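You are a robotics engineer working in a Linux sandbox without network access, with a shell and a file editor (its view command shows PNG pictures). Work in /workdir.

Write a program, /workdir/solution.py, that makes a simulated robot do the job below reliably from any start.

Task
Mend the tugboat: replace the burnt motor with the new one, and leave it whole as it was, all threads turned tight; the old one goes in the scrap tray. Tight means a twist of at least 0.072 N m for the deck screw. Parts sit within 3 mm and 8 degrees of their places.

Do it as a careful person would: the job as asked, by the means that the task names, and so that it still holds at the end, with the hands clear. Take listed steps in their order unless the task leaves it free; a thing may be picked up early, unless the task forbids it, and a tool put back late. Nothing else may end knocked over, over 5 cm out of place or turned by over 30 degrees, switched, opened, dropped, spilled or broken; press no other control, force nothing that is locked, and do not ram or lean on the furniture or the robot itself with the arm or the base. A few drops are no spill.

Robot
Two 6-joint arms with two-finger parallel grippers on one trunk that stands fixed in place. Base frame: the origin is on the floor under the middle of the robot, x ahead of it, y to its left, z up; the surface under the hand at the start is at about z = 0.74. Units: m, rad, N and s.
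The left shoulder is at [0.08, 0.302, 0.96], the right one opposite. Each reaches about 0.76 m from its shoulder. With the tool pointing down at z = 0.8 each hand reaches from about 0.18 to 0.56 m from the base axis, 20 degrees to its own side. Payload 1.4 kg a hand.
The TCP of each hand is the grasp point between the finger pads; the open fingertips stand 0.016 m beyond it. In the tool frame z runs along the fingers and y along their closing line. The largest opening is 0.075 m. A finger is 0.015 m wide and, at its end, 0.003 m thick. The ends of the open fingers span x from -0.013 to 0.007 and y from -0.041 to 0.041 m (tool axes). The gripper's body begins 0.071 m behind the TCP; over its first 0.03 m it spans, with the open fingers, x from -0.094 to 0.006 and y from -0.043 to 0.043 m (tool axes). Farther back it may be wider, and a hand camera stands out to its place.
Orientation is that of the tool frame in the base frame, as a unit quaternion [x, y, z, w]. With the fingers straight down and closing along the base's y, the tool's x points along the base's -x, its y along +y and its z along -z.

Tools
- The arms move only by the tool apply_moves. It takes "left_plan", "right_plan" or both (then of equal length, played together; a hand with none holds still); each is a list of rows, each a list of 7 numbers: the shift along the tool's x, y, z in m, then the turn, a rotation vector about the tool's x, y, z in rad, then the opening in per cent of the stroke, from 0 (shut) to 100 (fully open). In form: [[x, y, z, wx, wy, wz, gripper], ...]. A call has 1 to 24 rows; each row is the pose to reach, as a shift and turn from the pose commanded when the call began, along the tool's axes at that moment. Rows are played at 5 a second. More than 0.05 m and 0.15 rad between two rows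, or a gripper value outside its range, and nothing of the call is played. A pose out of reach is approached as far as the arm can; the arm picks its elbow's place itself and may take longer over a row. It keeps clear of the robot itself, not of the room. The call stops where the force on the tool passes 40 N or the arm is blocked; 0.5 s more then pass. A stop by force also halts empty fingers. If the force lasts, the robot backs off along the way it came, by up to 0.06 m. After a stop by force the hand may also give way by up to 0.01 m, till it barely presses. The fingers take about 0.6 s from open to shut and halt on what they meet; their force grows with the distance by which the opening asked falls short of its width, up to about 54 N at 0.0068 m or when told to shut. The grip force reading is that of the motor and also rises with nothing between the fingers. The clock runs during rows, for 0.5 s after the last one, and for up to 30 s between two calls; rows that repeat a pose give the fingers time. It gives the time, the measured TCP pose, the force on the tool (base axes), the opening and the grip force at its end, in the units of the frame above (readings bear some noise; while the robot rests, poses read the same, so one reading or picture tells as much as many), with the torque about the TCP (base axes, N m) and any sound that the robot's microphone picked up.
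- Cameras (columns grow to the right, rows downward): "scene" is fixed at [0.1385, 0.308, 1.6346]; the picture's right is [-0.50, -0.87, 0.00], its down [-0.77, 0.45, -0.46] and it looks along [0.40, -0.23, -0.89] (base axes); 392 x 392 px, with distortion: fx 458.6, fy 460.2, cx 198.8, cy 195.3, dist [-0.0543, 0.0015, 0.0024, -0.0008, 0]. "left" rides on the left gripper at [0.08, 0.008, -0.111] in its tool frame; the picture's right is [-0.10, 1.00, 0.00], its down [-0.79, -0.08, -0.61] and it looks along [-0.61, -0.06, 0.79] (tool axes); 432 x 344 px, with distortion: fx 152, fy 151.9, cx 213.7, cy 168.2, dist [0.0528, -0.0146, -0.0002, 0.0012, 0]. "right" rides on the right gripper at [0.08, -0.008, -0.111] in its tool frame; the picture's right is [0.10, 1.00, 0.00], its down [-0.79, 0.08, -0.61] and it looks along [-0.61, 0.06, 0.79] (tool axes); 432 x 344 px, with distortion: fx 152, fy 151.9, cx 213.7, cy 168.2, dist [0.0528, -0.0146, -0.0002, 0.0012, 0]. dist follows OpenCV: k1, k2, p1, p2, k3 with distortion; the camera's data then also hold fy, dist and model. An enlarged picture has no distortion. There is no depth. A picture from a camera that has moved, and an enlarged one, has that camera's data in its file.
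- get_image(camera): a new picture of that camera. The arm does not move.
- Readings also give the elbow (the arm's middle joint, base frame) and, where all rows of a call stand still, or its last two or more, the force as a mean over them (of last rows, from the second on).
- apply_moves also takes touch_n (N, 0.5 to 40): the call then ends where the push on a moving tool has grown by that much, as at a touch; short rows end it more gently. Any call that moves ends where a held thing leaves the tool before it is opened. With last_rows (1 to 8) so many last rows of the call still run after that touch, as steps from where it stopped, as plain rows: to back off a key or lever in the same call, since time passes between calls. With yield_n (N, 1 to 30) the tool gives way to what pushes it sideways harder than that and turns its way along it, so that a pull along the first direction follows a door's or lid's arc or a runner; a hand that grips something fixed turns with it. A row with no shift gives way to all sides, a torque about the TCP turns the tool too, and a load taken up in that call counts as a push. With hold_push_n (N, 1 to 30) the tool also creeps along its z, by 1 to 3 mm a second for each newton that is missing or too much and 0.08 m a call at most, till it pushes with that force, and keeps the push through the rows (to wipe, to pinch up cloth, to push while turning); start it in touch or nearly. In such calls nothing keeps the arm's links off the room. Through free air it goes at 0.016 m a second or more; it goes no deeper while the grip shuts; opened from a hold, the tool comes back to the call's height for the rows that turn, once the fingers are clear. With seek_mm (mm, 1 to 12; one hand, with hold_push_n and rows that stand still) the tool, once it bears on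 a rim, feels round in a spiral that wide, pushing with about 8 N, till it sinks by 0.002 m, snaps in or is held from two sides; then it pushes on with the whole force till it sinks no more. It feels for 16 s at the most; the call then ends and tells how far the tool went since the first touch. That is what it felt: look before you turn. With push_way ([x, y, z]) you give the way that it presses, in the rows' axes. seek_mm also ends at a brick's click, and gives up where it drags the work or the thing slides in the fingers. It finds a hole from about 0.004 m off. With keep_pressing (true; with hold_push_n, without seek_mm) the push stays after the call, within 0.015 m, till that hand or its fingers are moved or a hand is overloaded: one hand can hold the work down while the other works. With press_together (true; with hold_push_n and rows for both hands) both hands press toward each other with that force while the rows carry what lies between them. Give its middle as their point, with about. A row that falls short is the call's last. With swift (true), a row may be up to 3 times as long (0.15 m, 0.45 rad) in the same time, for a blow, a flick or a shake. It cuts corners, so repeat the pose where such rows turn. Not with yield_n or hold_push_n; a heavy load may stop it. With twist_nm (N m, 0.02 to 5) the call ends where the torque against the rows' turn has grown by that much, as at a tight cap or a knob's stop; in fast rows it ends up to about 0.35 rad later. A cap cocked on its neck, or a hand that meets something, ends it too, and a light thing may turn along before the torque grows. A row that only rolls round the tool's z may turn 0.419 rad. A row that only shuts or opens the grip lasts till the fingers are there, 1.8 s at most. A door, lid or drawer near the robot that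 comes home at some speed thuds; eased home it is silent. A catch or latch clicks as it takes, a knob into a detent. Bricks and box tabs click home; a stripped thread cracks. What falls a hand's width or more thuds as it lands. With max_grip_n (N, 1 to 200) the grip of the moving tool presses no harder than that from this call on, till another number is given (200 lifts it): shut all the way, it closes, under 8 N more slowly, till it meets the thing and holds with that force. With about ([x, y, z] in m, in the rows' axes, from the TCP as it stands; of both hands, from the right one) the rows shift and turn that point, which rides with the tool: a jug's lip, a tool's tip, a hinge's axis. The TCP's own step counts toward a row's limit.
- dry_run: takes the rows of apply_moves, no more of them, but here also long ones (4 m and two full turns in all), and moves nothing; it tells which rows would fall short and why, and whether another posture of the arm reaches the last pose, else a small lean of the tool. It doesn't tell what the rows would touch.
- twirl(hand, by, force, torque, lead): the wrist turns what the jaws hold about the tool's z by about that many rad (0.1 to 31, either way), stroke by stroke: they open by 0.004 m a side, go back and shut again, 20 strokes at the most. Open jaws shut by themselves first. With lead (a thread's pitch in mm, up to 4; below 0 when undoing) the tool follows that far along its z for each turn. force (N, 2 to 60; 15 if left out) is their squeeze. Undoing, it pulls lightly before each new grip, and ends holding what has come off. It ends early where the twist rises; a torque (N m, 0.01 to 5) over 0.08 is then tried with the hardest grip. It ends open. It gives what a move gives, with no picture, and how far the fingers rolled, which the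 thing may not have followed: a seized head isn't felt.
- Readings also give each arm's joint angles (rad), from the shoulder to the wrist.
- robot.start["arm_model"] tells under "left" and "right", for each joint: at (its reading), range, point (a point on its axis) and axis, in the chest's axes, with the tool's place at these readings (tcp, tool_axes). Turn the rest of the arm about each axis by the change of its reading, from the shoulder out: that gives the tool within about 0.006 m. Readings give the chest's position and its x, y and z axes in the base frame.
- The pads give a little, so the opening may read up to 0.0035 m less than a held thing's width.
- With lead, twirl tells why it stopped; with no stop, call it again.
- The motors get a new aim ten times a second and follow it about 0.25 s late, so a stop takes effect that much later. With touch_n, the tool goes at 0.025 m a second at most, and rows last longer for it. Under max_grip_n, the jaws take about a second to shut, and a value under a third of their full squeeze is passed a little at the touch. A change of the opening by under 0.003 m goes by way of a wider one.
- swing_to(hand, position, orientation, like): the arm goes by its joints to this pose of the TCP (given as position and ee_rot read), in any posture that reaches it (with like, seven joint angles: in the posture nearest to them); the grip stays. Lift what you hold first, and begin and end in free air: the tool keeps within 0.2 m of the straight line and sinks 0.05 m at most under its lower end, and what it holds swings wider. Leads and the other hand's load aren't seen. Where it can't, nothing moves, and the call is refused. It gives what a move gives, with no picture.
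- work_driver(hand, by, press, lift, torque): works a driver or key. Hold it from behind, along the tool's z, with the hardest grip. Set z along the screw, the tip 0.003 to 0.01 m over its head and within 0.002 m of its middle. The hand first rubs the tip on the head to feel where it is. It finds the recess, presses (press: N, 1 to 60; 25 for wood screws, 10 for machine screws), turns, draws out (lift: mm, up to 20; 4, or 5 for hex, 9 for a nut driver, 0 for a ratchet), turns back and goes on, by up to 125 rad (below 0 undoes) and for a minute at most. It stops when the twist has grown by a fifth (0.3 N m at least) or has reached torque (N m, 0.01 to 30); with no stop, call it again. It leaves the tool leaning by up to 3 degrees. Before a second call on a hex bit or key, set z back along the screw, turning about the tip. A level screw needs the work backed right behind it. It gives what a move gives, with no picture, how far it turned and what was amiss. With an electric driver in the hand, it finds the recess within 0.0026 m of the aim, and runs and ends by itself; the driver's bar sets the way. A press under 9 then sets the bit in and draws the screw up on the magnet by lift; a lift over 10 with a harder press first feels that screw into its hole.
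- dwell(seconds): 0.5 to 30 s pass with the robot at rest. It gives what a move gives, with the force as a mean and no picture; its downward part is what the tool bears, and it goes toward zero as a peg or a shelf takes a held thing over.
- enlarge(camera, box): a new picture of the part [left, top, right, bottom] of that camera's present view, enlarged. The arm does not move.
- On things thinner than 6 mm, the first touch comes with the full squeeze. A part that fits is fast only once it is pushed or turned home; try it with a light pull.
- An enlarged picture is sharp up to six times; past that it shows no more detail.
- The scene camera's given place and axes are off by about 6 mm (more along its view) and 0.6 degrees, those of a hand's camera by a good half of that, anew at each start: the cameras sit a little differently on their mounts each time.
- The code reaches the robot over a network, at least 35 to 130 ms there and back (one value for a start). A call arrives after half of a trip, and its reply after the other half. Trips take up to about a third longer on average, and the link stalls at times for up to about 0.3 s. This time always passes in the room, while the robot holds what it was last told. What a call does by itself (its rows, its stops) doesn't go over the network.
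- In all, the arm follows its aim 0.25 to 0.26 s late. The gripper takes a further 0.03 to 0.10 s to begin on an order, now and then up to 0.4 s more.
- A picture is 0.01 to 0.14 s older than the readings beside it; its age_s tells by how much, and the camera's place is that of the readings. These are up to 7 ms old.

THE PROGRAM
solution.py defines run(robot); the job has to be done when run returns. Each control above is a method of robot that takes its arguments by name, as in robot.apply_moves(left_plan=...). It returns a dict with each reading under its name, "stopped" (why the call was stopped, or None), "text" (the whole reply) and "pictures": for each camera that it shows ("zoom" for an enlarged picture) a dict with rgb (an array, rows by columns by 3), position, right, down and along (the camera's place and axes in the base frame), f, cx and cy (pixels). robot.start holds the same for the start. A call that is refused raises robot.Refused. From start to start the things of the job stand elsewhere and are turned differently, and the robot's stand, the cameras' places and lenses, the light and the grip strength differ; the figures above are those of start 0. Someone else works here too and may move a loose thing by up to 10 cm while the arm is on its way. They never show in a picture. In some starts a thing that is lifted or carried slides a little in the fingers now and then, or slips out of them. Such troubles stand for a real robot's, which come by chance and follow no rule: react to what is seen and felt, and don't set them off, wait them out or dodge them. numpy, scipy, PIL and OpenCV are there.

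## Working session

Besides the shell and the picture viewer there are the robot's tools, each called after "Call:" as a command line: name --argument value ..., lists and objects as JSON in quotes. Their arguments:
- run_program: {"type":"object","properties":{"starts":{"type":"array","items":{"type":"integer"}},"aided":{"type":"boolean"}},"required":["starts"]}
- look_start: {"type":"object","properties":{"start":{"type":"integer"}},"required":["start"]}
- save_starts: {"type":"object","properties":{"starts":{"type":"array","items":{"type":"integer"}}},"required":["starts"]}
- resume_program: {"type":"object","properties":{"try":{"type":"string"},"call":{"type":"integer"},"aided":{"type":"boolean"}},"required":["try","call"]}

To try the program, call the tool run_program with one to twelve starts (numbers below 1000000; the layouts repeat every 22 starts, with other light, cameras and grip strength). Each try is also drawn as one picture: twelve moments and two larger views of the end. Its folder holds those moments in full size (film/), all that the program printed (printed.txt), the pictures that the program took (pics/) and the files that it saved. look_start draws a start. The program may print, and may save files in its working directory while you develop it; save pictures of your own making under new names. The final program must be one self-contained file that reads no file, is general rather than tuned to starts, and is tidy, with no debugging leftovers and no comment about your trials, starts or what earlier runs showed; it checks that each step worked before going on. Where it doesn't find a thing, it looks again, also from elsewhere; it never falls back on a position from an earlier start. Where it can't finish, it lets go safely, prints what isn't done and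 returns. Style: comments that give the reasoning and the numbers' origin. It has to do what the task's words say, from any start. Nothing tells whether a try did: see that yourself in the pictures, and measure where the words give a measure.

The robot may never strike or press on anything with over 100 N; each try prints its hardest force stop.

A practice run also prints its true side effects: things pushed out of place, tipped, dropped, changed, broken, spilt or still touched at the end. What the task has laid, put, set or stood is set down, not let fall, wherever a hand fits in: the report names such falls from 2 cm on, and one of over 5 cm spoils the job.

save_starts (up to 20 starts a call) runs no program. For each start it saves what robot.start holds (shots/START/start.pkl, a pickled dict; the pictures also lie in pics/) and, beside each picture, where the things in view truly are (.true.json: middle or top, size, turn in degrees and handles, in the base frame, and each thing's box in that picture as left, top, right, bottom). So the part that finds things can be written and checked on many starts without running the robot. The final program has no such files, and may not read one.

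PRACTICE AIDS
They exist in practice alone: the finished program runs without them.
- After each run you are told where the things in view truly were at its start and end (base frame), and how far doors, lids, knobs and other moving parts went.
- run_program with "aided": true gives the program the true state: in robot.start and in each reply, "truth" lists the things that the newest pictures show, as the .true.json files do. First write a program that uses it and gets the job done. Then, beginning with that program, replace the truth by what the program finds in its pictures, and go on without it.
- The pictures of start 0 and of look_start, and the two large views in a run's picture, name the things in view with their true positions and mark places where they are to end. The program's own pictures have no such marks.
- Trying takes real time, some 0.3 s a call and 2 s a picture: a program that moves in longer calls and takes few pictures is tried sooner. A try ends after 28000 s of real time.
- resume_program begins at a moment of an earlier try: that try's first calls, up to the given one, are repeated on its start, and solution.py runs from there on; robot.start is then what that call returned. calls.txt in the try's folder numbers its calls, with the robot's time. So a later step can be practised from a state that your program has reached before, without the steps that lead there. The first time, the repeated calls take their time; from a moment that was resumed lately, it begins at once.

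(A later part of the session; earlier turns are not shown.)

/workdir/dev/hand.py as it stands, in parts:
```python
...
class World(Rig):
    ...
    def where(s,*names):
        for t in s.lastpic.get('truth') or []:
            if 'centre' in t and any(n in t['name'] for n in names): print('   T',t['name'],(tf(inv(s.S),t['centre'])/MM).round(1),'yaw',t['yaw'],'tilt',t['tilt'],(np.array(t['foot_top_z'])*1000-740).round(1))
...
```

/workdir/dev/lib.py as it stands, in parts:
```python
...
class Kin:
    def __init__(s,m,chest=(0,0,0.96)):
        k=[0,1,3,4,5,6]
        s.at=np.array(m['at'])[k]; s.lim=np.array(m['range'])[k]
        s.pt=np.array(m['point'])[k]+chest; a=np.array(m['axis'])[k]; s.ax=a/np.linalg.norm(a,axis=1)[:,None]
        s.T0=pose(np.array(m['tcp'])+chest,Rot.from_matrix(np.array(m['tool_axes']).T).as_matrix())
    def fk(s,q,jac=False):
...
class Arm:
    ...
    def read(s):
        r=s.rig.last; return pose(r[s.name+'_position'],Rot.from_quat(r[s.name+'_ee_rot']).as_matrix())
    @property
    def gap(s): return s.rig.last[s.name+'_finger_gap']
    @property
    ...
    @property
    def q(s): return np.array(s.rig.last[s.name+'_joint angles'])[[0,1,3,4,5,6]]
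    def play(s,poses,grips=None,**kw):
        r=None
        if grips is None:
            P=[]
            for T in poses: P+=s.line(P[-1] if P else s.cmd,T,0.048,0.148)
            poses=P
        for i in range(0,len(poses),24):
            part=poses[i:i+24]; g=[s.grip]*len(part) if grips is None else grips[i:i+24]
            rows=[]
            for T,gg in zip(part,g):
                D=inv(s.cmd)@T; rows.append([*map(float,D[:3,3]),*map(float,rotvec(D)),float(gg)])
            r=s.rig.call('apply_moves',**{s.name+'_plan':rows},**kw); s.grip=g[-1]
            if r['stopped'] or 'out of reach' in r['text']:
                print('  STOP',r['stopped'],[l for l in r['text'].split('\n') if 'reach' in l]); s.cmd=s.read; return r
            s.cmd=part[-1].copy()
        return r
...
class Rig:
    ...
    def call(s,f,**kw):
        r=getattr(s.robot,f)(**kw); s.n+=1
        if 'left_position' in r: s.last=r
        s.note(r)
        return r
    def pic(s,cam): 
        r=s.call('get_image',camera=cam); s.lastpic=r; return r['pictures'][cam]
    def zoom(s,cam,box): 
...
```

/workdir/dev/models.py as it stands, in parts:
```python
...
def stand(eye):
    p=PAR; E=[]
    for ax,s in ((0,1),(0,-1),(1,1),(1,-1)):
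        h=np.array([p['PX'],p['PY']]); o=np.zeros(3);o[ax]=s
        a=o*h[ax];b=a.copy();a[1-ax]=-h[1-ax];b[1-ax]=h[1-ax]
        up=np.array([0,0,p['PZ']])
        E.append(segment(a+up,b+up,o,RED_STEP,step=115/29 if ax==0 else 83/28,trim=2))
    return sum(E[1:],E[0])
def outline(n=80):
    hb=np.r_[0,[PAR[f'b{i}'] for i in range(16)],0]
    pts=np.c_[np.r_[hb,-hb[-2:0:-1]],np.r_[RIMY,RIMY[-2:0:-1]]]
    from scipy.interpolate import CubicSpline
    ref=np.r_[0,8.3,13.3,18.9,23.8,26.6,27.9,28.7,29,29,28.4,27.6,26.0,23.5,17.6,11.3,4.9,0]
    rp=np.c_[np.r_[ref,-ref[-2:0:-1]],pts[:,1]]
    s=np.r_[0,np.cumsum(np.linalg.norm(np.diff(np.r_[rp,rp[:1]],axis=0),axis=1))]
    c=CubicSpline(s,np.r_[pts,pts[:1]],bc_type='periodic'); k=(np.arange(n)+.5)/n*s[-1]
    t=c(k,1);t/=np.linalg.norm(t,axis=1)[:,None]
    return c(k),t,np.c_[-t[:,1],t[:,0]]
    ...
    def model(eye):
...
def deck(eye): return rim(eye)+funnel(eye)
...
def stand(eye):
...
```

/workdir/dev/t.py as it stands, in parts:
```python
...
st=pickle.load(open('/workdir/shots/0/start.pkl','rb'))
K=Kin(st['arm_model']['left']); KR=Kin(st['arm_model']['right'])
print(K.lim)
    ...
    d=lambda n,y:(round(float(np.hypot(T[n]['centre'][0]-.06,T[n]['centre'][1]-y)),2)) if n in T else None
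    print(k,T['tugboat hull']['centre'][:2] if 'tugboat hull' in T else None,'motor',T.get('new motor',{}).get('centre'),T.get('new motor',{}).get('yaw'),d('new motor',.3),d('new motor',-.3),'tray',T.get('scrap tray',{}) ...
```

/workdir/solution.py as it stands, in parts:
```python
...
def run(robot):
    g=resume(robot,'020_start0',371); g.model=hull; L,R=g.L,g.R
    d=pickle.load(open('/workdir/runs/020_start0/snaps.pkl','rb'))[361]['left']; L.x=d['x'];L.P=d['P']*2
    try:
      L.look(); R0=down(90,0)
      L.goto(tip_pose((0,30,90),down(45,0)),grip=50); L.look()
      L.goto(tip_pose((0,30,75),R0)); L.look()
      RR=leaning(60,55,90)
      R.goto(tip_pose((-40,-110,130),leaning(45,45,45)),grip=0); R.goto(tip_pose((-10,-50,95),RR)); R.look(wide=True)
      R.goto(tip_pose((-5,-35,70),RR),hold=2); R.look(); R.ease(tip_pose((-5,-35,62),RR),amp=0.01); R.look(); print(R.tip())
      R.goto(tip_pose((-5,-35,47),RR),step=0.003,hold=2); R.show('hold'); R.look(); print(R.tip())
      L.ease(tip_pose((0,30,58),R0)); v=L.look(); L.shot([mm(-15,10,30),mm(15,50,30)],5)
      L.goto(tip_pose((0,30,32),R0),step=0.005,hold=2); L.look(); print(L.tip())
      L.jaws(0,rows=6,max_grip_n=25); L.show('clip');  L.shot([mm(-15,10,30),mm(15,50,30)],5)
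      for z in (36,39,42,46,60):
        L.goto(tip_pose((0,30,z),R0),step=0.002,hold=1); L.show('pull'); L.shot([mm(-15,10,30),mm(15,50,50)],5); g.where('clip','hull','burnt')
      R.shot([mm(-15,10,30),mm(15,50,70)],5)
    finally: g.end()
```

View /workdir/dev/m0.png

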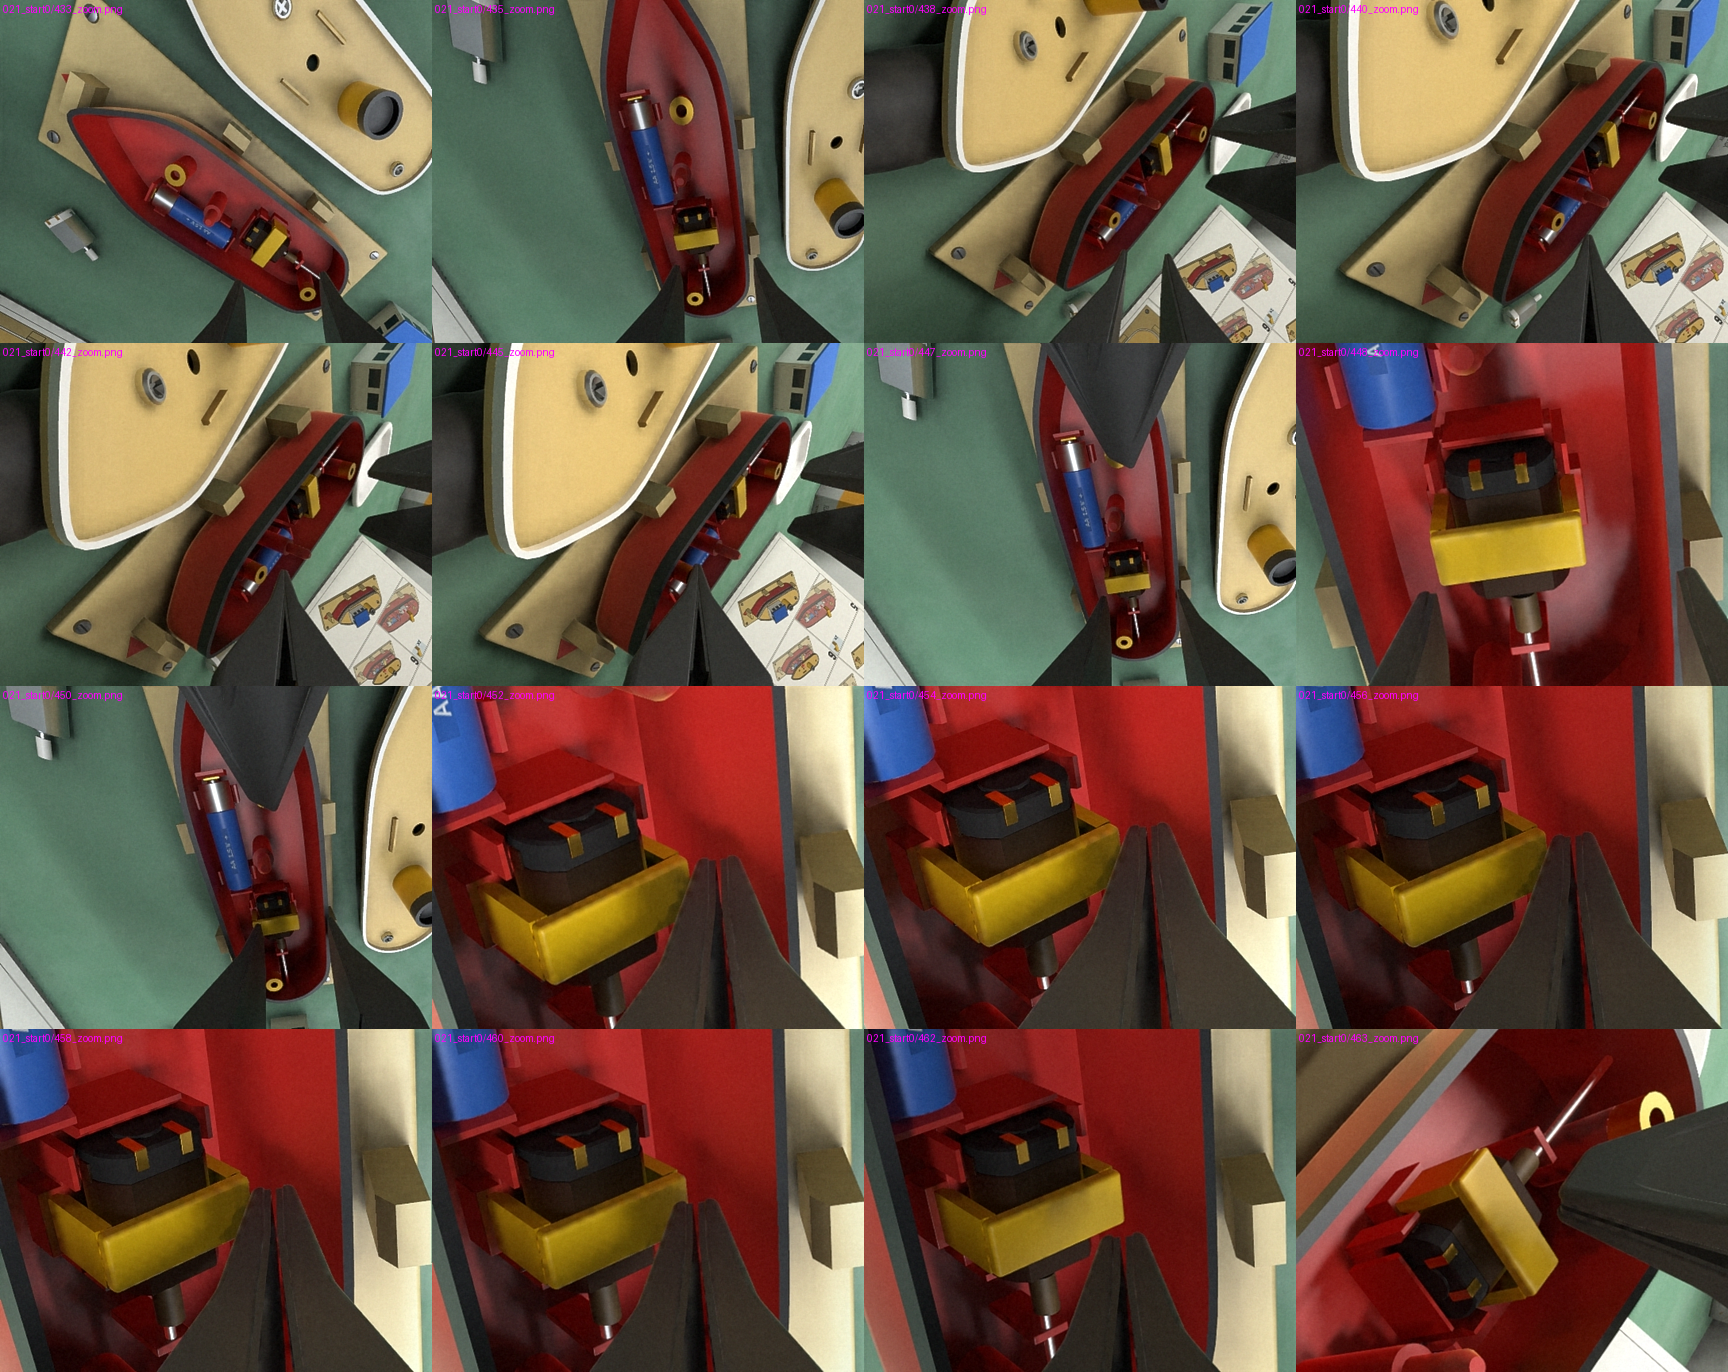

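```bash
mkdir -p /workdir/dev/src && cd /workdir/dev/src && cat > a_geometry.py <<'E'
"""Replace the burnt motor of the toy tugboat.

The left hand does the work and the right one holds the hull down while snap fits are pulled. The screwdriver stays
where it is: upright it would need the hand some 0.2 m above the boat, where the arm does not reach that far, and the
screw heads stand proud enough for the fingers. The loosened screws stay in their holes and travel with the deck.

Lengths are in mm. Places are given in the stand's frame: origin on the table under the middle of the boat, y towards
the stern, z up. The joint readings are several mm and degrees off, so each hand keeps measuring its true pose by
fitting the edges of the stand and the boat in its own pictures. The parts' sizes were measured in such pictures.
"""
from itertools import product

import cv2
import numpy as np
from scipy.interpolate import CubicSpline
from scipy.optimize import least_squares
from scipy.spatial import ConvexHull
from scipy.spatial.transform import Rotation


class Failed(Exception):
    """A step could not be done; the text says what is wrong."""


# ---------------------------------------------------------------------------------------------------------- geometry

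UP = np.array([0., 0., 1.])
TIP = np.array([0., 0., 15.5])  # middle of the fingertips' ends, in the tool frame


def unit(v):
    return v / (np.linalg.norm(v, axis=-1, keepdims=True) + 1e-12)


def rot(v):
    return cv2.Rodrigues(np.asarray(v, float))[0]


def rotvec(R):
    return Rotation.from_matrix(R[:3, :3]).as_rotvec()


def pose(p=(0, 0, 0), R=np.eye(3)):
    T = np.eye(4)
    T[:3, :3], T[:3, 3] = R, p
    return T


def level(x=0., y=0., z=0., yaw=0.):
    """Pose of an upright thing; yaw in degrees."""
    return pose((x, y, z), rot(UP * np.radians(yaw)))


def heading(T):
    """Yaw of an upright thing, in degrees."""
    return np.degrees(np.arctan2(T[1, 0], T[0, 0]))


def inv(T):
    return pose(-T[:3, :3].T @ T[:3, 3], T[:3, :3].T)


def apply(T, points):
    return np.asarray(points, float) @ T[:3, :3].T + T[:3, 3]


def raised(T, dz):
    return level(z=dz) @ T


def difference(A, B):
    """Shift and turn that take pose A to pose B, in the axes that both are given in."""
    return np.r_[B[:3, 3] - A[:3, 3], rotvec(B[:3, :3] @ A[:3, :3].T)]


def nudged(T, change):
    return pose(T[:3, 3] + change[:3], rot(change[3:]) @ T[:3, :3])


def between(A, B, step, turn=0.1):
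    """Poses on the straight way from A (left out) to B, at most step mm and turn rad apart."""
    change = difference(A, B)
    n = int(np.ceil(max(1e-6, np.linalg.norm(change[:3]) / step, np.linalg.norm(change[3:]) / turn)))
    return [nudged(A, change * k / n) for k in range(1, n + 1)]


def down(yaw=0., pitch=0., roll=0.):
    """Tool axes with the fingers down, in degrees. At yaw 0 they close along y and the camera is on the robot's side.

    Pitch leans the hand towards its camera and keeps the pads upright; roll leans it along the closing line.
    """
    yaw, pitch, roll = np.radians([yaw, pitch, roll])
    return rot(UP * yaw) @ np.diag([-1., 1., -1.]) @ rot([0, -pitch, 0]) @ rot([roll, 0, 0])


def tool_at(place, R, point=TIP):
    """The tool pose with axes R that puts a point of the tool at this place."""
    return pose(np.asarray(place, float) - R @ point, R)


def miss(A, B):
    """How far apart two poses are, in mm and degrees."""
    change = difference(A, B)
    return np.linalg.norm(change[:3]), np.degrees(np.linalg.norm(change[3:]))


E
cat > b_shapes.py <<'E'
# ------------------------------------------------------------------------------------------------ shapes of the parts
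# An edge point is a row of 12 numbers: its place, the direction along the edge, the direction out of the part, and
# weights on red, green and blue whose sum drops from the part to what lies beside it.

WOOD, METAL, WHITE, GREY_ON_RED = (1, -.3, 0), (-.5, -.5, 1), (0, 0, 1), (-1, .5, .5)
BLUE, YELLOW, DARK, GREY_ON_GREEN = (-1, -.3, .8), (.5, .7, -1), (-.4, -.6, -.2), (1.2, -1.6, .9)


def edge(places, along, out, colour):
    return np.hstack([np.broadcast_to(np.asarray(a, float), np.shape(places)) for a in (places, along, out, colour)])


def loop(corners, step):
    """Evenly spaced points round a closed polygon, and the direction of the side that each lies on."""
    sides = np.roll(corners, -1, 0) - corners
    ends = np.cumsum(np.linalg.norm(sides, axis=1))
    n = max(8, int(ends[-1] / step))
    s = (np.arange(n) + .5) / n * ends[-1]
    k = np.searchsorted(ends, s)
    along = unit(sides[k])
    return corners[k] + sides[k] - along * (ends[k] - s)[:, None], along


def contour(corners, colour, step=3., inward=False):
    """Edge round a level polygon, given anticlockwise."""
    places, along = loop(corners, step)
    return edge(places, along, np.cross(along, UP) * (-1 if inward else 1), colour)


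def circle(x, y, z, radius, n=24):
    a = np.arange(n) * 2 * np.pi / n
    return np.c_[x + radius * np.cos(a), y + radius * np.sin(a), np.full(n, z)]


def oblong(half_x, half_y, z):
    return np.array([[half_x, -half_y, z], [half_x, half_y, z], [-half_x, half_y, z], [-half_x, -half_y, z]], float)


def box(xs, ys, zs):
    return np.array(list(product(xs, ys, zs)), float)


def post(x, y, radius, bottom, top):
    return np.r_[circle(x, y, bottom, radius), circle(x, y, top, radius)]


def gunwale(z, offset=0.):
    """The boat's outline seen from above: the middle of its 2.4 mm wide rim, moved outward by offset."""
    y = [-88, -84.5, -75.5, -65.5, -55, -48, -40, -30, 0, 30, 55, 65.5, 70.5, 75.5, 80.5, 84.5, 86.5, 88]
    x = [0, 5.1, 11.6, 17.8, 23.5, 26, 27.6, 28.5, 29.1, 29.1, 28.8, 27.9, 26.7, 24, 19.1, 13.6, 9.1, 0]
    knots = np.c_[x + [-a for a in x[-2::-1]], y + y[-2::-1]]
    s = np.r_[0, np.cumsum(np.linalg.norm(np.diff(knots, axis=0), axis=1))]
    spline = CubicSpline(s, knots, bc_type='periodic')
    s = np.linspace(0, s[-1], 96, endpoint=False)
    return np.c_[spline(s) + offset * unit(spline(s, 1))[:, ::-1] * [1, -1], np.full(len(s), z)]


class Solid:
    """A convex piece of a part. It hides what is behind it; given a colour, its silhouette counts as an edge."""

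    def __init__(self, corners, colour=None, step=1.5):
        hull = ConvexHull(corners)
        self.corners, self.planes = corners[hull.vertices], np.unique(hull.equations.round(3), axis=0)
        self.colour, self.step = colour, step

    def crossing(self, points, eye, grow):
        """Where the lines from the points (0) to the eye (1) enter the solid, and whether they meet it at all."""
        slope = (eye - points) @ self.planes[:, :3].T + 1e-9
        s = (grow - points @ self.planes[:, :3].T - self.planes[:, 3]) / slope
        enter = np.where(slope < 0, s, -np.inf).max(1)
        return enter, enter < np.where(slope > 0, s, np.inf).min(1)

    def silhouette(self, eye):
        rays = self.corners - eye
        axes = np.linalg.svd(rays.mean(0)[None])[2]
        picture = 1000 * rays @ axes[1:].T / (rays @ axes[:1].T)
        places, along = loop(self.corners[cv2.convexHull(picture.astype('f4'), returnPoints=False)[:, 0]], self.step)
        out = unit(np.cross(along, places - eye))
        out *= np.sign(((places - self.corners.mean(0)) * out).sum(1))[:, None]
        return edge(places, along, out, self.colour)


class Shape:
    def __init__(self, edges=(), solids=()):
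        self.fixed, self.solids = np.vstack([np.zeros((0, 12)), *edges]), list(solids)
        self.corners = np.vstack([self.fixed[:, :3]] + [s.corners for s in self.solids])

    def edges(self, eye):
        found = [self.fixed]
        for solid in self.solids:
            if solid.colour:
                e = solid.silhouette(eye)
                for other in self.solids:  # where two pieces of one colour overlap, no edge shows
                    if other is not solid and other.colour == solid.colour:
                        e = e[~other.crossing(e[:, :3] + .8 * e[:, 6:9], eye, 0)[1]]
                found.append(e)
        return np.vstack(found)

    def hides(self, points, eye, grow):
        hidden = np.zeros(len(points), bool)
        for solid in self.solids:
            enter, met = solid.crossing(points, eye, grow)
            hidden |= met & (enter > 0) & (enter < 1)
        return hidden


def motor_shape(can, ends):
    """Origin in the middle of the body, shaft along y: a 20 mm can with flats 15 mm apart, a cap and a coupling."""
    def along_y(section, *ys):
        return np.vstack([np.c_[section[:, 0], np.full(len(section), y), section[:, 1]] for y in ys])
    section = np.clip(circle(0, 0, 0, 10), -10, [10, 7.5, 0]).clip([-10, -7.5, 0])
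    return Shape(solids=[Solid(along_y(section, -13, -9), ends), Solid(along_y(section, -13, 13), can),
                         Solid(along_y(circle(0, 0, 0, 2.5), 16, 24), ends, 1.)])


def hand_shape(gap):
    """The fingers, gap apart, and the gripper's body, in the tool frame."""
    def line(a, b, out, n, start, end):
        return edge(a + np.linspace(start, end, n)[:, None] * (b - a), unit(b - a), out, DARK)
    edges, solids = [], [Solid(box((-94, 8), (-gap / 2 - 32, gap / 2 + 32), (-110, -48)))]
    for side in (1, -1):
        back, front = (np.array(p) * [1, side, 1] + [0, side * gap / 2, 0] for p in (
            [[6, 2.8, 15.5], [6, 7.6, -11.3], [6, 12.8, -24], [6, 30, -50]],
            [[6, 0, 15.5], [-6.4, 0, 15.5], [-26.9, .5, -9], [-70, 0, -50], [6, 0, -50]]))
        edges += [line(back[0], back[1], (0, side, 0), 14, .1, .9), line(back[1], back[2], (0, side, 0), 14, .1, 1),
                  line(front[0], back[0], UP, 4, .3, .6), line(front[0], front[1], (0, -side, 0), 8, .25, .85),
                  line(front[1], front[2], (0, -side, 0), 14, .15, 1)]
        solids.append(Solid(np.r_[back[[0, 1, 3]], front]))
    return Shape(edges, solids)


SCREWS = {'aft': (9, 70), 'fore': (-5, -35)}
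FUNNEL = (0, 22)
STAND = Shape([contour(oblong(42, 116, 8), WOOD, 4)]
              + [contour(circle(x, y, 8.5, 3.4), METAL, 1.7) for x, y in product((-34, 34), (-109, 109))])
HULL_BODY = Solid(np.r_[gunwale(48, 1.2)[::3], gunwale(8)[::3] * [.9, .87, 1]])
CLOSED_HULL = Shape(solids=[HULL_BODY])
OPEN_HULL = Shape([contour(gunwale(48, -1.2), GREY_ON_RED, 4, inward=True)]
                  + [contour(circle(x, y, 48, 5.4), (0, 1, -.5), 2) for x, y in SCREWS.values()],
                  [HULL_BODY, Solid(post(0, -12, 2.5, 48, 63))])
# The other parts have their origins on their undersides; HOME says where these lie in the hull.
DECK = Shape([contour(gunwale(12, 1.2), WHITE, 5), contour(gunwale(12, -1.2), WHITE, 5, inward=True)],
             [Solid(np.r_[gunwale(4, 1.2)[::3], gunwale(7, 1.2)[::3]]), Solid(post(*FUNNEL, 10, 7, 34)),
              Solid(post(*FUNNEL, 10, 34, 42), (-1, 0, 0), 2)])
WHEELHOUSE = Shape(solids=[Solid(box((-20, 20), (-27, 27), (31.5, 33)), BLUE, 2.5),
                           Solid(box((-18, 18), (-25, 25), (0, 31)))])
CLIP = Shape(solids=[Solid(box(xs, (-5, 5), zs), YELLOW)
                     for xs, zs in (((-13, 13), (15.5, 18)), ((-13, -11), (0, 16)), ((11, 13), (0, 16)))])
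NEW_MOTOR, BURNT_MOTOR = motor_shape(GREY_ON_GREEN, WHITE), motor_shape((-1, -.6, 0), None)
TRAY = Shape(solids=[Solid(np.r_[oblong(60, 44, 25), oblong(54, 50, 25), oblong(50, 40, 0)], DARK, 4)])
SHAPES = {'deck': DECK, 'wheelhouse': WHEELHOUSE, 'clip': CLIP, 'new motor': NEW_MOTOR, 'burnt motor': BURNT_MOTOR,
          'scrap tray': TRAY}
HOME = {'deck': level(0, 0, 44), 'wheelhouse': level(0, -22, 51), 'clip': level(0, 30, 24),
        'new motor': level(0, 28, 31.5), 'burnt motor': level(0, 28, 31.5)}


E
cat > c_vision.py <<'E'
# ------------------------------------------------------------------------------------------------------------ vision

class Body:
    """A shape at a pose, with how far (3 x mm, 3 x rad, in its own axes) a fit may expect it to be from there."""

    def __init__(self, shape, T, spread=0., riders=()):
        self.shape, self.T, self.expected = shape, T.copy(), T.copy()
        self.spread = np.maximum(np.broadcast_to(spread, 6), 1e-6)
        self.riders = [(shape, np.eye(4)), *riders]  # further shapes that are fixed to this one
        self.seen = self.matched = 0

    def edges(self, eye):
        found = []
        for shape, T in self.riders:
            e = shape.edges(apply(inv(self.T @ T), eye))
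            found.append(np.c_[apply(T, e[:, :3]), e[:, 3:6] @ T[:3, :3].T, e[:, 6:9] @ T[:3, :3].T, e[:, 9:]])
        return np.vstack(found)

    def hides(self, points, eye, grow):
        back = [(shape, inv(self.T @ T)) for shape, T in self.riders]
        return np.any([shape.hides(apply(T, points), apply(T, eye), grow) for shape, T in back], axis=0)

    @property
    def share(self):
        """The share of its edge points in view that the last fit laid on colour steps."""
        return self.matched / max(self.seen, 20)


class View:
    """An undistorted picture, its camera's pose, and the bodies that may hide parts of what is fitted in it."""

    def __init__(self, picture, camera, screens=()):
        self.rgb, self.f, self.centre = picture['rgb'], picture['f'], np.array([picture['cx'], picture['cy']])
        self.smooth = cv2.GaussianBlur(self.rgb.astype('f4'), (0, 0), .8)
        self.camera, self.screens = camera.copy(), list(screens)

    def pixels(self, points):
        c = apply(inv(self.camera), points)
        return self.centre + self.f * c[..., :2] / np.maximum(c[..., 2:], 1)

    def rays(self, pixels):
        return unit(np.insert((np.asarray(pixels, float) - self.centre) / self.f, 2, 1, -1) @ self.camera[:3, :3].T)

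    def on_level(self, pixels, z):
        rays = self.rays(pixels)
        return self.camera[:3, 3] + rays * (z - self.camera[2, 3]) / rays[..., 2:]

    def shows(self, points, bodies=(), grow=-.7):
        u = self.pixels(points)
        shown = (u > 2).all(1) & (u < np.array(self.rgb.shape[1::-1]) - 3).all(1)
        for body in (*bodies, *self.screens):
            shown[shown] = ~body.hides(points[shown], self.camera[:3, 3], grow if body in bodies else max(grow, 1.))
        return shown

    def sample(self, pixels):
        return cv2.remap(self.smooth, pixels.astype('f4'), None, cv2.INTER_LINEAR, borderMode=cv2.BORDER_REPLICATE)

    def steps(self, body, bodies, span):
        """A body's visible edge points, their pixels and normals, and the colour step up to span px either side."""
        e = body.edges(self.camera[:3, 3])
        e = e[self.shows(apply(body.T, e[:, :3]), bodies)]
        u, along, out = (self.pixels(apply(body.T, e[:, :3] + .1 * d)) for d in (0, e[:, 3:6], e[:, 6:9]))
        along = unit(along - u)
        normal = along[:, ::-1] * [-1, 1]
        normal *= np.where((normal * (out - u)).sum(1) < 0, -1, 1)[:, None]
        if not len(e):
            return e[:, :3], u, normal, np.zeros((0, 2 * span + 1))
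        across = u[:, None] + np.arange(-span - 2, span + 3)[:, None] * normal[:, None]
        profile = np.mean([self.sample(across + a * along[:, None]) for a in (-1, 0, 1)], axis=0)
        f = (profile * e[:, None, 9:]).sum(2)
        step = (f[:, :-4] + 2 * f[:, 1:-3] - 2 * f[:, 3:-1] - f[:, 4:]) / 3
        return e[:, :3], u, normal, step / (60 + .5 * np.percentile(profile.max(2), 75, axis=1)[:, None])

    def matches(self, body, bodies, span):
        """For each edge point the pixel of the nearest clear colour step, and a weight (0 if there is none)."""
        points, u, normal, step = self.steps(body, bodies, span + 1)
        s, mid, i = np.arange(-span, span + 1), step[:, 1:-1], np.arange(len(u))
        peaks = (mid >= step[:, :-2]) & (mid > step[:, 2:]) & (mid > .05)  # weaker steps are grain or soft shadows
        merit = np.where(peaks, np.sqrt(np.abs(mid)) * np.exp(-.5 * (s / (.8 * span)) ** 2), 0)
        k = merit.argmax(1)
        a, b, c = step[i, k], step[i, k + 1], step[i, k + 2]
        offset = s[k] + np.clip(.5 * (a - c) / np.minimum(a - 2 * b + c, -1e-9), -.5, .5)
        return points, u + normal * offset[:, None], normal, np.where(merit[i, k] > 0, np.clip(b / .15, 0, 1), 0)

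    def slide(self, bodies, reach, turns=(0,), zooms=(0,)):
        """Slide, turn and scale the bodies' edges over the picture to where most lie on colour steps.

        Returns the score, the edge points, their best pixels and the scale.
        """
        span = int(1.5 * reach + 10)
        found = [self.steps(body, bodies, span) for body in bodies]
        points = np.vstack([apply(body.T, f[0]) for body, f in zip(bodies, found)])
        u, normal, step = (np.vstack([f[k] for f in found]) for k in (1, 2, 3))
        best = (0, points, u, 1)
        if len(u) < 10:
            return best
        step = cv2.GaussianBlur(cv2.dilate(step.clip(0, .2).astype('f4'), np.ones((1, 3), 'u1')), (7, 1), 1.5)
        grid = np.arange(-reach, reach + .1, max(2, reach / 14))
        shifts, arm = np.array(list(product(grid, grid))), u - u.mean(0)
        for turn, zoom in product(turns, zooms):
            moved = zoom * arm + np.radians(turn) * arm[:, ::-1] * [-1, 1]
            k = np.round(shifts @ normal.T + (moved * normal).sum(1)).astype(int) + span
            score = step[np.arange(len(u)), k.clip(0, 2 * span)].mean(1)
            if score.max() > best[0]:
                best = (score.max(), points, u + moved + shifts[score.argmax()], 1 + zoom)
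        return best

    def swing_camera(self, bodies, reach, **search):
        """Rough alignment that puts the error down to the camera."""
        score, points, pixels, scale = self.slide(bodies, reach, **search)
        if score:
            self.camera[:3, 3] += (self.camera[:3, 3] - points.mean(0)) * (1 / scale - 1)
            turn = Rotation.align_vectors(unit(points - self.camera[:3, 3]), self.rays(pixels))[0]
            self.camera[:3, :3] = turn.as_matrix() @ self.camera[:3, :3]

    def place_body(self, body, reach, yaws=(0,)):
        """Rough alignment that moves a body over the table, by up to reach mm, and turns it by one of the yaws."""
        start, best = body.T, (0, body.T)
        reach = min(70, reach * self.f / np.linalg.norm(start[:3, 3] - self.camera[:3, 3]))
        for yaw in yaws:
            body.T = start @ level(yaw=yaw)
            score, points, pixels, _ = self.slide([body], reach)
            if score > best[0]:
                best = (score, pose((self.on_level(pixels, points[:, 2:]) - points).mean(0)) @ body.T)
        body.T = body.expected = best[1]

    def fit(self, bodies, prior=None, pivot=None, expected=None, spans=(8, 5, 3, 2, 2)):
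        """Move the bodies and the camera until the edges lie on the picture's colour steps (robust Gauss-Newton).

        The camera is taken to be off from the expected pose by a shift of the pivot and a turn about it, with the
        covariance prior; without one it is held. Returns that shift and turn, and their covariance after the fit.
        """
        prior = np.eye(6) * 1e-12 if prior is None else prior
        expected = self.camera if expected is None else expected
        mount = pose(expected[:3, 3] if pivot is None else pivot)
        lever = inv(mount) @ expected
        change = difference(mount, self.camera @ inv(lever))
        scale = np.concatenate([np.sqrt(np.diag(prior))] + [body.spread for body in bodies])
        stiffness = np.diag(1 / scale ** 2)
        stiffness[:6, :6] = np.linalg.inv(prior)
        for span in spans:
            found = [self.matches(body, bodies, span) for body in bodies]
            for tolerance in np.maximum(1.2, span * np.array([1, .7, .5, .4])):
                offsets = [difference(np.eye(4), inv(body.expected) @ body.T) for body in bodies]
                H, pull = stiffness.copy(), -stiffness @ np.concatenate([change] + offsets)
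                for k, (body, (local, goal, normal, weight)) in enumerate(zip(bodies, found), 1):
                    points = apply(body.T, local)
                    c = apply(inv(self.camera), points)
                    error = ((goal - self.pixels(points)) * normal).sum(1)
                    slope = np.c_[normal, -(normal * c[:, :2]).sum(1) / c[:, 2]] * self.f / c[:, 2:]
                    slope = slope @ self.camera[:3, :3].T
                    own = slope @ body.T[:3, :3]
                    J = np.zeros((len(points), len(scale)))
                    J[:, :6] = -np.c_[slope, np.cross(points - mount[:3, 3] - change[:3], slope)]
                    J[:, 6 * k:6 * k + 6] = np.c_[own, np.cross(local, own)]
                    # Neighbouring points err alike, so each counts as good to 2 px only.
                    w = weight * np.clip(1 - (error / tolerance) ** 2, 0, 1) ** 2 / 2 ** 2
                    H += J.T @ (J * w[:, None])
                    pull += J.T @ (w * error)
                    body.seen, body.matched = len(points), int(((weight > 0) & (np.abs(error) < 1.5)).sum())
                covariance = np.linalg.inv(H * np.outer(scale, scale)) * np.outer(scale, scale)
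                move = (covariance @ pull).reshape(-1, 6)
                change = change + move[0]
                self.camera = nudged(mount, change) @ lever
                for body, m in zip(bodies, move[1:]):
                    body.T = body.T @ nudged(np.eye(4), m)
        return change, covariance[:6, :6]


def camera_pose(picture):
    u, _, vt = np.linalg.svd(np.c_[picture['right'], picture['down'], picture['along']])
    return pose(1000 * np.array(picture['position']), u @ vt)


class Lens:
    def __init__(self, link, name):
        picture = link.robot.start['pictures'][name]
        self.link, self.name, self.pose = link, name, camera_pose(picture)
        self.f, self.centre = picture['f'], np.array([picture['cx'], picture['cy']])
        self.size = np.array(picture['rgb'].shape[1::-1], float)

    def shoot(self, camera, points=None, margin=0., screens=()):
        """An enlarged picture that just holds the points and margin mm round them (without points: all there is)."""
        half, middle = self.size / 2, self.size / 2
        if points is not None:
            c = apply(inv(camera), np.atleast_2d(points))
            depth = np.maximum(c[:, 2:], 30)
            u, pad = self.centre + self.f * c[:, :2] / depth, self.f * margin / depth
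            low, high = (u - pad).min(0).clip(0, self.size), (u + pad).max(0).clip(0, self.size)
            half = half * np.clip(((high - low) / self.size).max(), 1 / 6, 1)  # sharp up to six times
            middle = np.clip((low + high) / 2, half, self.size - half)
        reply = self.link.call('enlarge', camera=self.name, box=np.r_[middle - half, middle + half].tolist())
        return View(reply['pictures']['zoom'], camera, screens)


E
cat > d_arm.py <<'E'
# -------------------------------------------------------------------------------------------------------------- arms

class Link:
    """The robot, its newest readings, and the stand's pose in its base frame."""

    def __init__(self, robot):
        self.robot, self.reading = robot, robot.start
        self.stand = level(z=740)  # the table's height, until the stand is found

    def call(self, name, **arguments):
        reply = getattr(self.robot, name)(**arguments)
        if 'left_position' in reply:
            self.reading = reply
        return reply


class Chain:
    """An arm's kinematics in the base frame. Of the seven joints listed, the third is a dummy."""
    USED = [0, 1, 3, 4, 5, 6]

    def __init__(self, model, chest):
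        self.zero, self.range = np.array(model['at'])[self.USED], np.array(model['range'])[self.USED]
        self.range[2, 0] = .3  # short of a straight elbow, where the arm could not move in and out
        self.points = apply(chest, 1000 * np.array(model['point'])[self.USED])
        self.axes = unit(np.array(model['axis'])[self.USED]) @ chest[:3, :3].T
        axes = Rotation.from_matrix(np.array(model['tool_axes']).T).as_matrix()
        self.tool = chest @ pose(1000 * np.array(model['tcp']), axes)

    def forward(self, q):
        """The tool's pose and its change per radian of each joint."""
        R, p, points, axes = np.eye(3), np.zeros(3), [], []
        for point, axis, angle in zip(self.points, self.axes, q - self.zero):
            points.append(R @ point + p)
            axes.append(R @ axis)
            R = R @ rot(axis * angle)
            p = points[-1] - R @ point
        T = pose(p, R) @ self.tool
        return T, np.r_[np.cross(axes, T[:3, 3] - points).T, np.transpose(axes)]

    def solve(self, T, q=None):
        """Joint angles for a tool pose, or None if the arm is too short."""
        if q is None:  # elbow up, the shoulder turned to the wrist, and the last joint making up the yaw
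            wrist = apply(T, (-44, 0, -170)) - self.points[0]
            swing = -np.arctan2(wrist[1], wrist[0])
            q = np.array([swing, .7, 1.3, 1, 1.57, np.radians(heading(T @ np.diag([-1, 1, -1, 1]))) + swing])
        weight = np.array([.005, .005, .005, 1, 1, 1])
        for _ in range(20):
            F, J = self.forward(q)
            error, J = difference(F, T) * weight, J * weight[:, None]
            if np.abs(error).max() < 3e-4:
                return q
            step = np.linalg.solve(J.T @ J + 2e-4 * np.eye(6), J.T @ error)
            q = q + step * min(1, .6 / np.abs(step).max())
            q[2] = max(q[2], .25)
        return None

    def margin(self, q):
        """How far the nearest joint is from its end, in rad."""
        return -1. if q is None else min((q - self.range[:, 0]).min(), (self.range[:, 1] - q).min())


class Arm:
    """One arm with its camera. It takes true tool poses in the stand's frame and makes up for the arm's errors."""
    # Friction keeps each joint this far behind its command (rad), measured on slow moves in free air.
    LAG = np.array([2, 6, 4.5, 10, 11, 11]) * 1e-3
    # What the readings may be off by: the stand's pose (3 x mm, 3 x rad), each joint's zero, and the play of each
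    # joint, which changes sides with its motion (rad).
    DOUBT = np.r_[10, 10, 6, .003, .003, .02, .012, .012, .015, .025, .025, .03, .003, .002, .002, .003, .003, .005]
    DRIFT = np.array([2, 1.5, 1.5, 2, 2.5, 3]) * 1e-3  # what that leaves unexplained from one look to the next

    def __init__(self, link, name):
        self.link, self.name, self.lens = link, name, Lens(link, name)
        start = link.robot.start
        axes = Rotation.from_matrix(np.array(start['chest axes']).T).as_matrix()
        self.chain = Chain(start['arm_model'][name], pose(1000 * np.array(start['chest position']), axes))
        self.eye = inv(self.read) @ self.lens.pose
        self.errors, self.doubt, self.looked_at = np.zeros(18), np.diag(self.DOUBT ** 2), self.q
        self.command, self.planned, self.sides, self.lost = self.read, self.q, np.zeros(6), False
        self.aim, self.opening = self.true, 75.
        self.load = None  # name of the part in the hand, and its pose in the tool frame

    def value(self, key):
        return self.link.reading[f'{self.name}_{key}']

    @property
    def read(self):
        return pose(1000 * np.array(self.value('position')), Rotation.from_quat(self.value('ee_rot')).as_matrix())

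    @property
    def q(self):
        return np.array(self.value('joint angles'))[Chain.USED]

    @property
    def gap(self):
        return 1000 * self.value('finger_gap')

    @property
    def true(self):
        return inv(self.link.stand) @ nudged(self.read, self.effect(self.q) @ self.errors)

    def effect(self, q):
        """How each of the errors shifts and turns the tool, in the base frame."""
        T, J = self.chain.forward(q)
        shift = np.eye(6)
        shift[:3, 3:] = np.cross(np.eye(3), T[:3, 3] - self.link.stand[:3, 3]).T
        return np.c_[shift, J, J * self.sides]

    def joints(self, T, q=None):
        """The joint readings at which the tool is truly at T (None if it can't be), and the pose read there."""
        T = read = self.link.stand @ T
        near = self.q if q is None else q
        for _ in range(1 if q is not None else 2):
            read = nudged(T, -self.effect(near) @ self.errors)
            q = self.chain.solve(read, q)
            if q is None:
                break
            near = q
        return q, read

    def margin(self, *poses):
        """The least joint margin over these poses; none where the wrist would come close to the robot's trunk."""
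        worst = 9.
        for T in poses:
            wrist = apply(self.link.stand @ T, (-44, 0, -200))
            worst = min(worst, self.chain.margin(self.joints(T)[0]) if wrist[0] > 170 else -1)
            if worst < 0:
                break
        return worst

    def pose_at(self, q):
        return inv(self.link.stand) @ nudged(self.chain.forward(q)[0], self.effect(q) @ self.errors)

    def follow(self, poses, free=True, lead=.8, shake=(), **options):
        """Move through the poses, one a row, then stay at the last with the joints offset by the rows of shake.

        Each joint is commanded ahead by lead times its lag. A free move ends in the air, so what it misses by tells
        how far the robot's command is from the one kept here. Returns the replies' texts.
        """
        commands = []
        for T in poses:
            q, read = self.joints(T, self.planned)
            if self.chain.margin(q) < 0:
                raise Failed(f'the {self.name} arm does not reach')
            self.sides = np.clip(self.sides + 4 * (q - self.planned) / self.LAG, -1, 1)
            self.planned, self.aim, J = q, T, self.chain.forward(q)[1]
            commands.append(nudged(read, J @ (lead * self.sides * self.LAG)))
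        commands += [nudged(read, J @ offset) for offset in shake]
        rows = []
        for command in commands:  # a row may step 50 mm and 0.15 rad
            rows += between(rows[-1] if rows else self.command, command, 48, .145)
        text = ''
        for k in range(0, len(rows), 24):
            steps = [inv(self.command) @ T for T in rows[k:k + 24]]
            plan = [[*(T[:3, 3] / 1000).tolist(), *rotvec(T).tolist(), self.opening / .75] for T in steps]
            reply = self.link.call('apply_moves', **{self.name + '_plan': plan}, **options)
            text += reply['text'] + '\n'
            if reply['stopped'] or 'out of reach' in reply['text']:
                self.command, self.planned, self.aim, self.lost = self.read, self.q, self.true, True
                return text + 'cut short'
            self.command = rows[k:k + 24][-1]
        if free:
            trust = .9 if self.lost else .6 if len(shake) else .2
            self.command, self.lost = nudged(self.command, trust * difference(read, self.read)), False
        return text

    def move(self, T, step=20., **options):
        return self.follow(between(self.aim, T, step) + [T], **options)

    def settle(self, T, tolerance=.8, point=TIP):
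        """Come to rest at T in free air. A dying shake just wider than the joints' lag frees them from friction."""
        shake = [self.LAG * [1, 1, -1, 1, 1, 1] * size for size in np.repeat([2.2, -1.9, 1.5, -1.1, 0], 3)]
        for _ in range(4):
            self.follow(between(self.aim, T, 15), shake=shake)
            self.sides = np.array([-.5, -.5, .5, -.5, -.5, -.5])  # the last swing leaves the play on this side
            error = np.linalg.norm((apply(self.true, point) - apply(T, point))[:2])
            if error < tolerance:
                break
        if error > 3:
            raise Failed(f'the {self.name} hand does not come to rest where it should')

    def jaws(self, opening, force=None):
        """Set the opening in mm. The command stays as it is, so the hand goes on pressing if it was."""
        self.opening = float(opening)
        plan = [[0, 0, 0, 0, 0, 0, self.opening / .75]] * (6 if force else 3)
        limit = {'max_grip_n': force} if force else {}
        return self.link.call('apply_moves', **{self.name + '_plan': plan}, **limit)['text']

    def screens(self):
        """The hand and its load, as things that stand in the way of a camera."""
        load = [(SHAPES[self.load[0]], self.load[1])] if self.load else []
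        return [Body(hand_shape(self.gap), self.true, riders=load)]

    def shoot(self, points=None, margin=0., screens=()):
        return self.lens.shoot(self.true @ self.eye, points, margin, [*self.screens(), *screens])

    def calibrate(self):
        """Find where the camera really sits on the hand, from how it sees the fingers at two openings."""
        shots = []
        for opening in (25, 75):
            self.jaws(opening, 200)
            fingers = Body(Shape([hand_shape((self.gap + opening) / 2).fixed]), np.eye(4))
            shots.append((self.lens.shoot(self.eye, box((-25, 6), (-50, 50), (-24, 16)), 4), fingers))
        view, fingers = shots[0]
        view.swing_camera([fingers], 16)
        # The camera's tilt is known better than its place, so the shift found is put down to the place.
        place = TIP + self.eye[:3, :3] @ view.camera[:3, :3].T @ (view.camera[:3, 3] - TIP)
        change = np.r_[place - self.eye[:3, 3], 0, 0, 0]

        def misfit(change):
            errors = [change / [2, 2, 2, .004, .004, .004]]
            for (view, _), (points, goal, normal, weight) in zip(shots, found):
                view.camera = nudged(self.eye, change)
                errors.append(((goal - view.pixels(points)) * normal).sum(1)[weight > 0])
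            return np.concatenate(errors)
        for span in (8, 4, 3):
            for view, _ in shots:
                view.camera = nudged(self.eye, change)
            found = [view.matches(fingers, [], span) for view, fingers in shots]
            change = least_squares(misfit, change, loss='cauchy', f_scale=.6, x_scale=[1, 1, 1] + [1e-3] * 3).x
        self.eye = nudged(self.eye, change)

    def learn(self, view, bodies):
        """Fit a view of this hand's camera and update the errors by it (a Kalman step). False if it fits badly."""
        q, doubt = self.q, self.doubt.copy()
        doubt[6:12, 6:12] += np.diag(self.DRIFT ** 2 + (.008 * (q - self.looked_at)) ** 2)
        H = np.kron(np.eye(2), self.link.stand[:3, :3].T) @ self.effect(q)
        prior, expected, starts = H @ doubt @ H.T, self.true @ self.eye, [body.T for body in bodies]
        unsure = np.sqrt(np.trace(prior[:3, :3])) > 6
        for wide in ((True,) if unsure else (False, True)):
            view.camera = expected.copy()
            for body, T in zip(bodies, starts):
                body.T = T
            if wide:
                view.swing_camera(bodies, min(60, .16 * view.f), turns=range(-6, 7, 2), zooms=np.linspace(-.08, .08, 5))
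            else:
                view.swing_camera(bodies, 10)
            change, left = view.fit(bodies, prior, self.true[:3, 3], expected)
            if sum(b.matched for b in bodies) > max(40, .55 * sum(b.seen for b in bodies)):
                gain = doubt @ H.T @ np.linalg.inv(prior)
                self.errors = self.errors + gain @ change
                self.doubt, self.looked_at = doubt - gain @ (prior - left) @ gain.T, q
                self.aim = self.aim @ inv(expected @ inv(self.eye)) @ self.true
                return True
        view.camera = expected
        return False


E
python3 - <<'E'
import pickle
st=pickle.load(open('/workdir/shots/3/start.pkl','rb'))
print({k:v for k,v in st.items() if k not in('pictures','arm_model','text')})
print({k:(v if k!='rgb' else v.shape) for k,v in st['pictures']['left'].items()})
print(st['arm_model']['right'])
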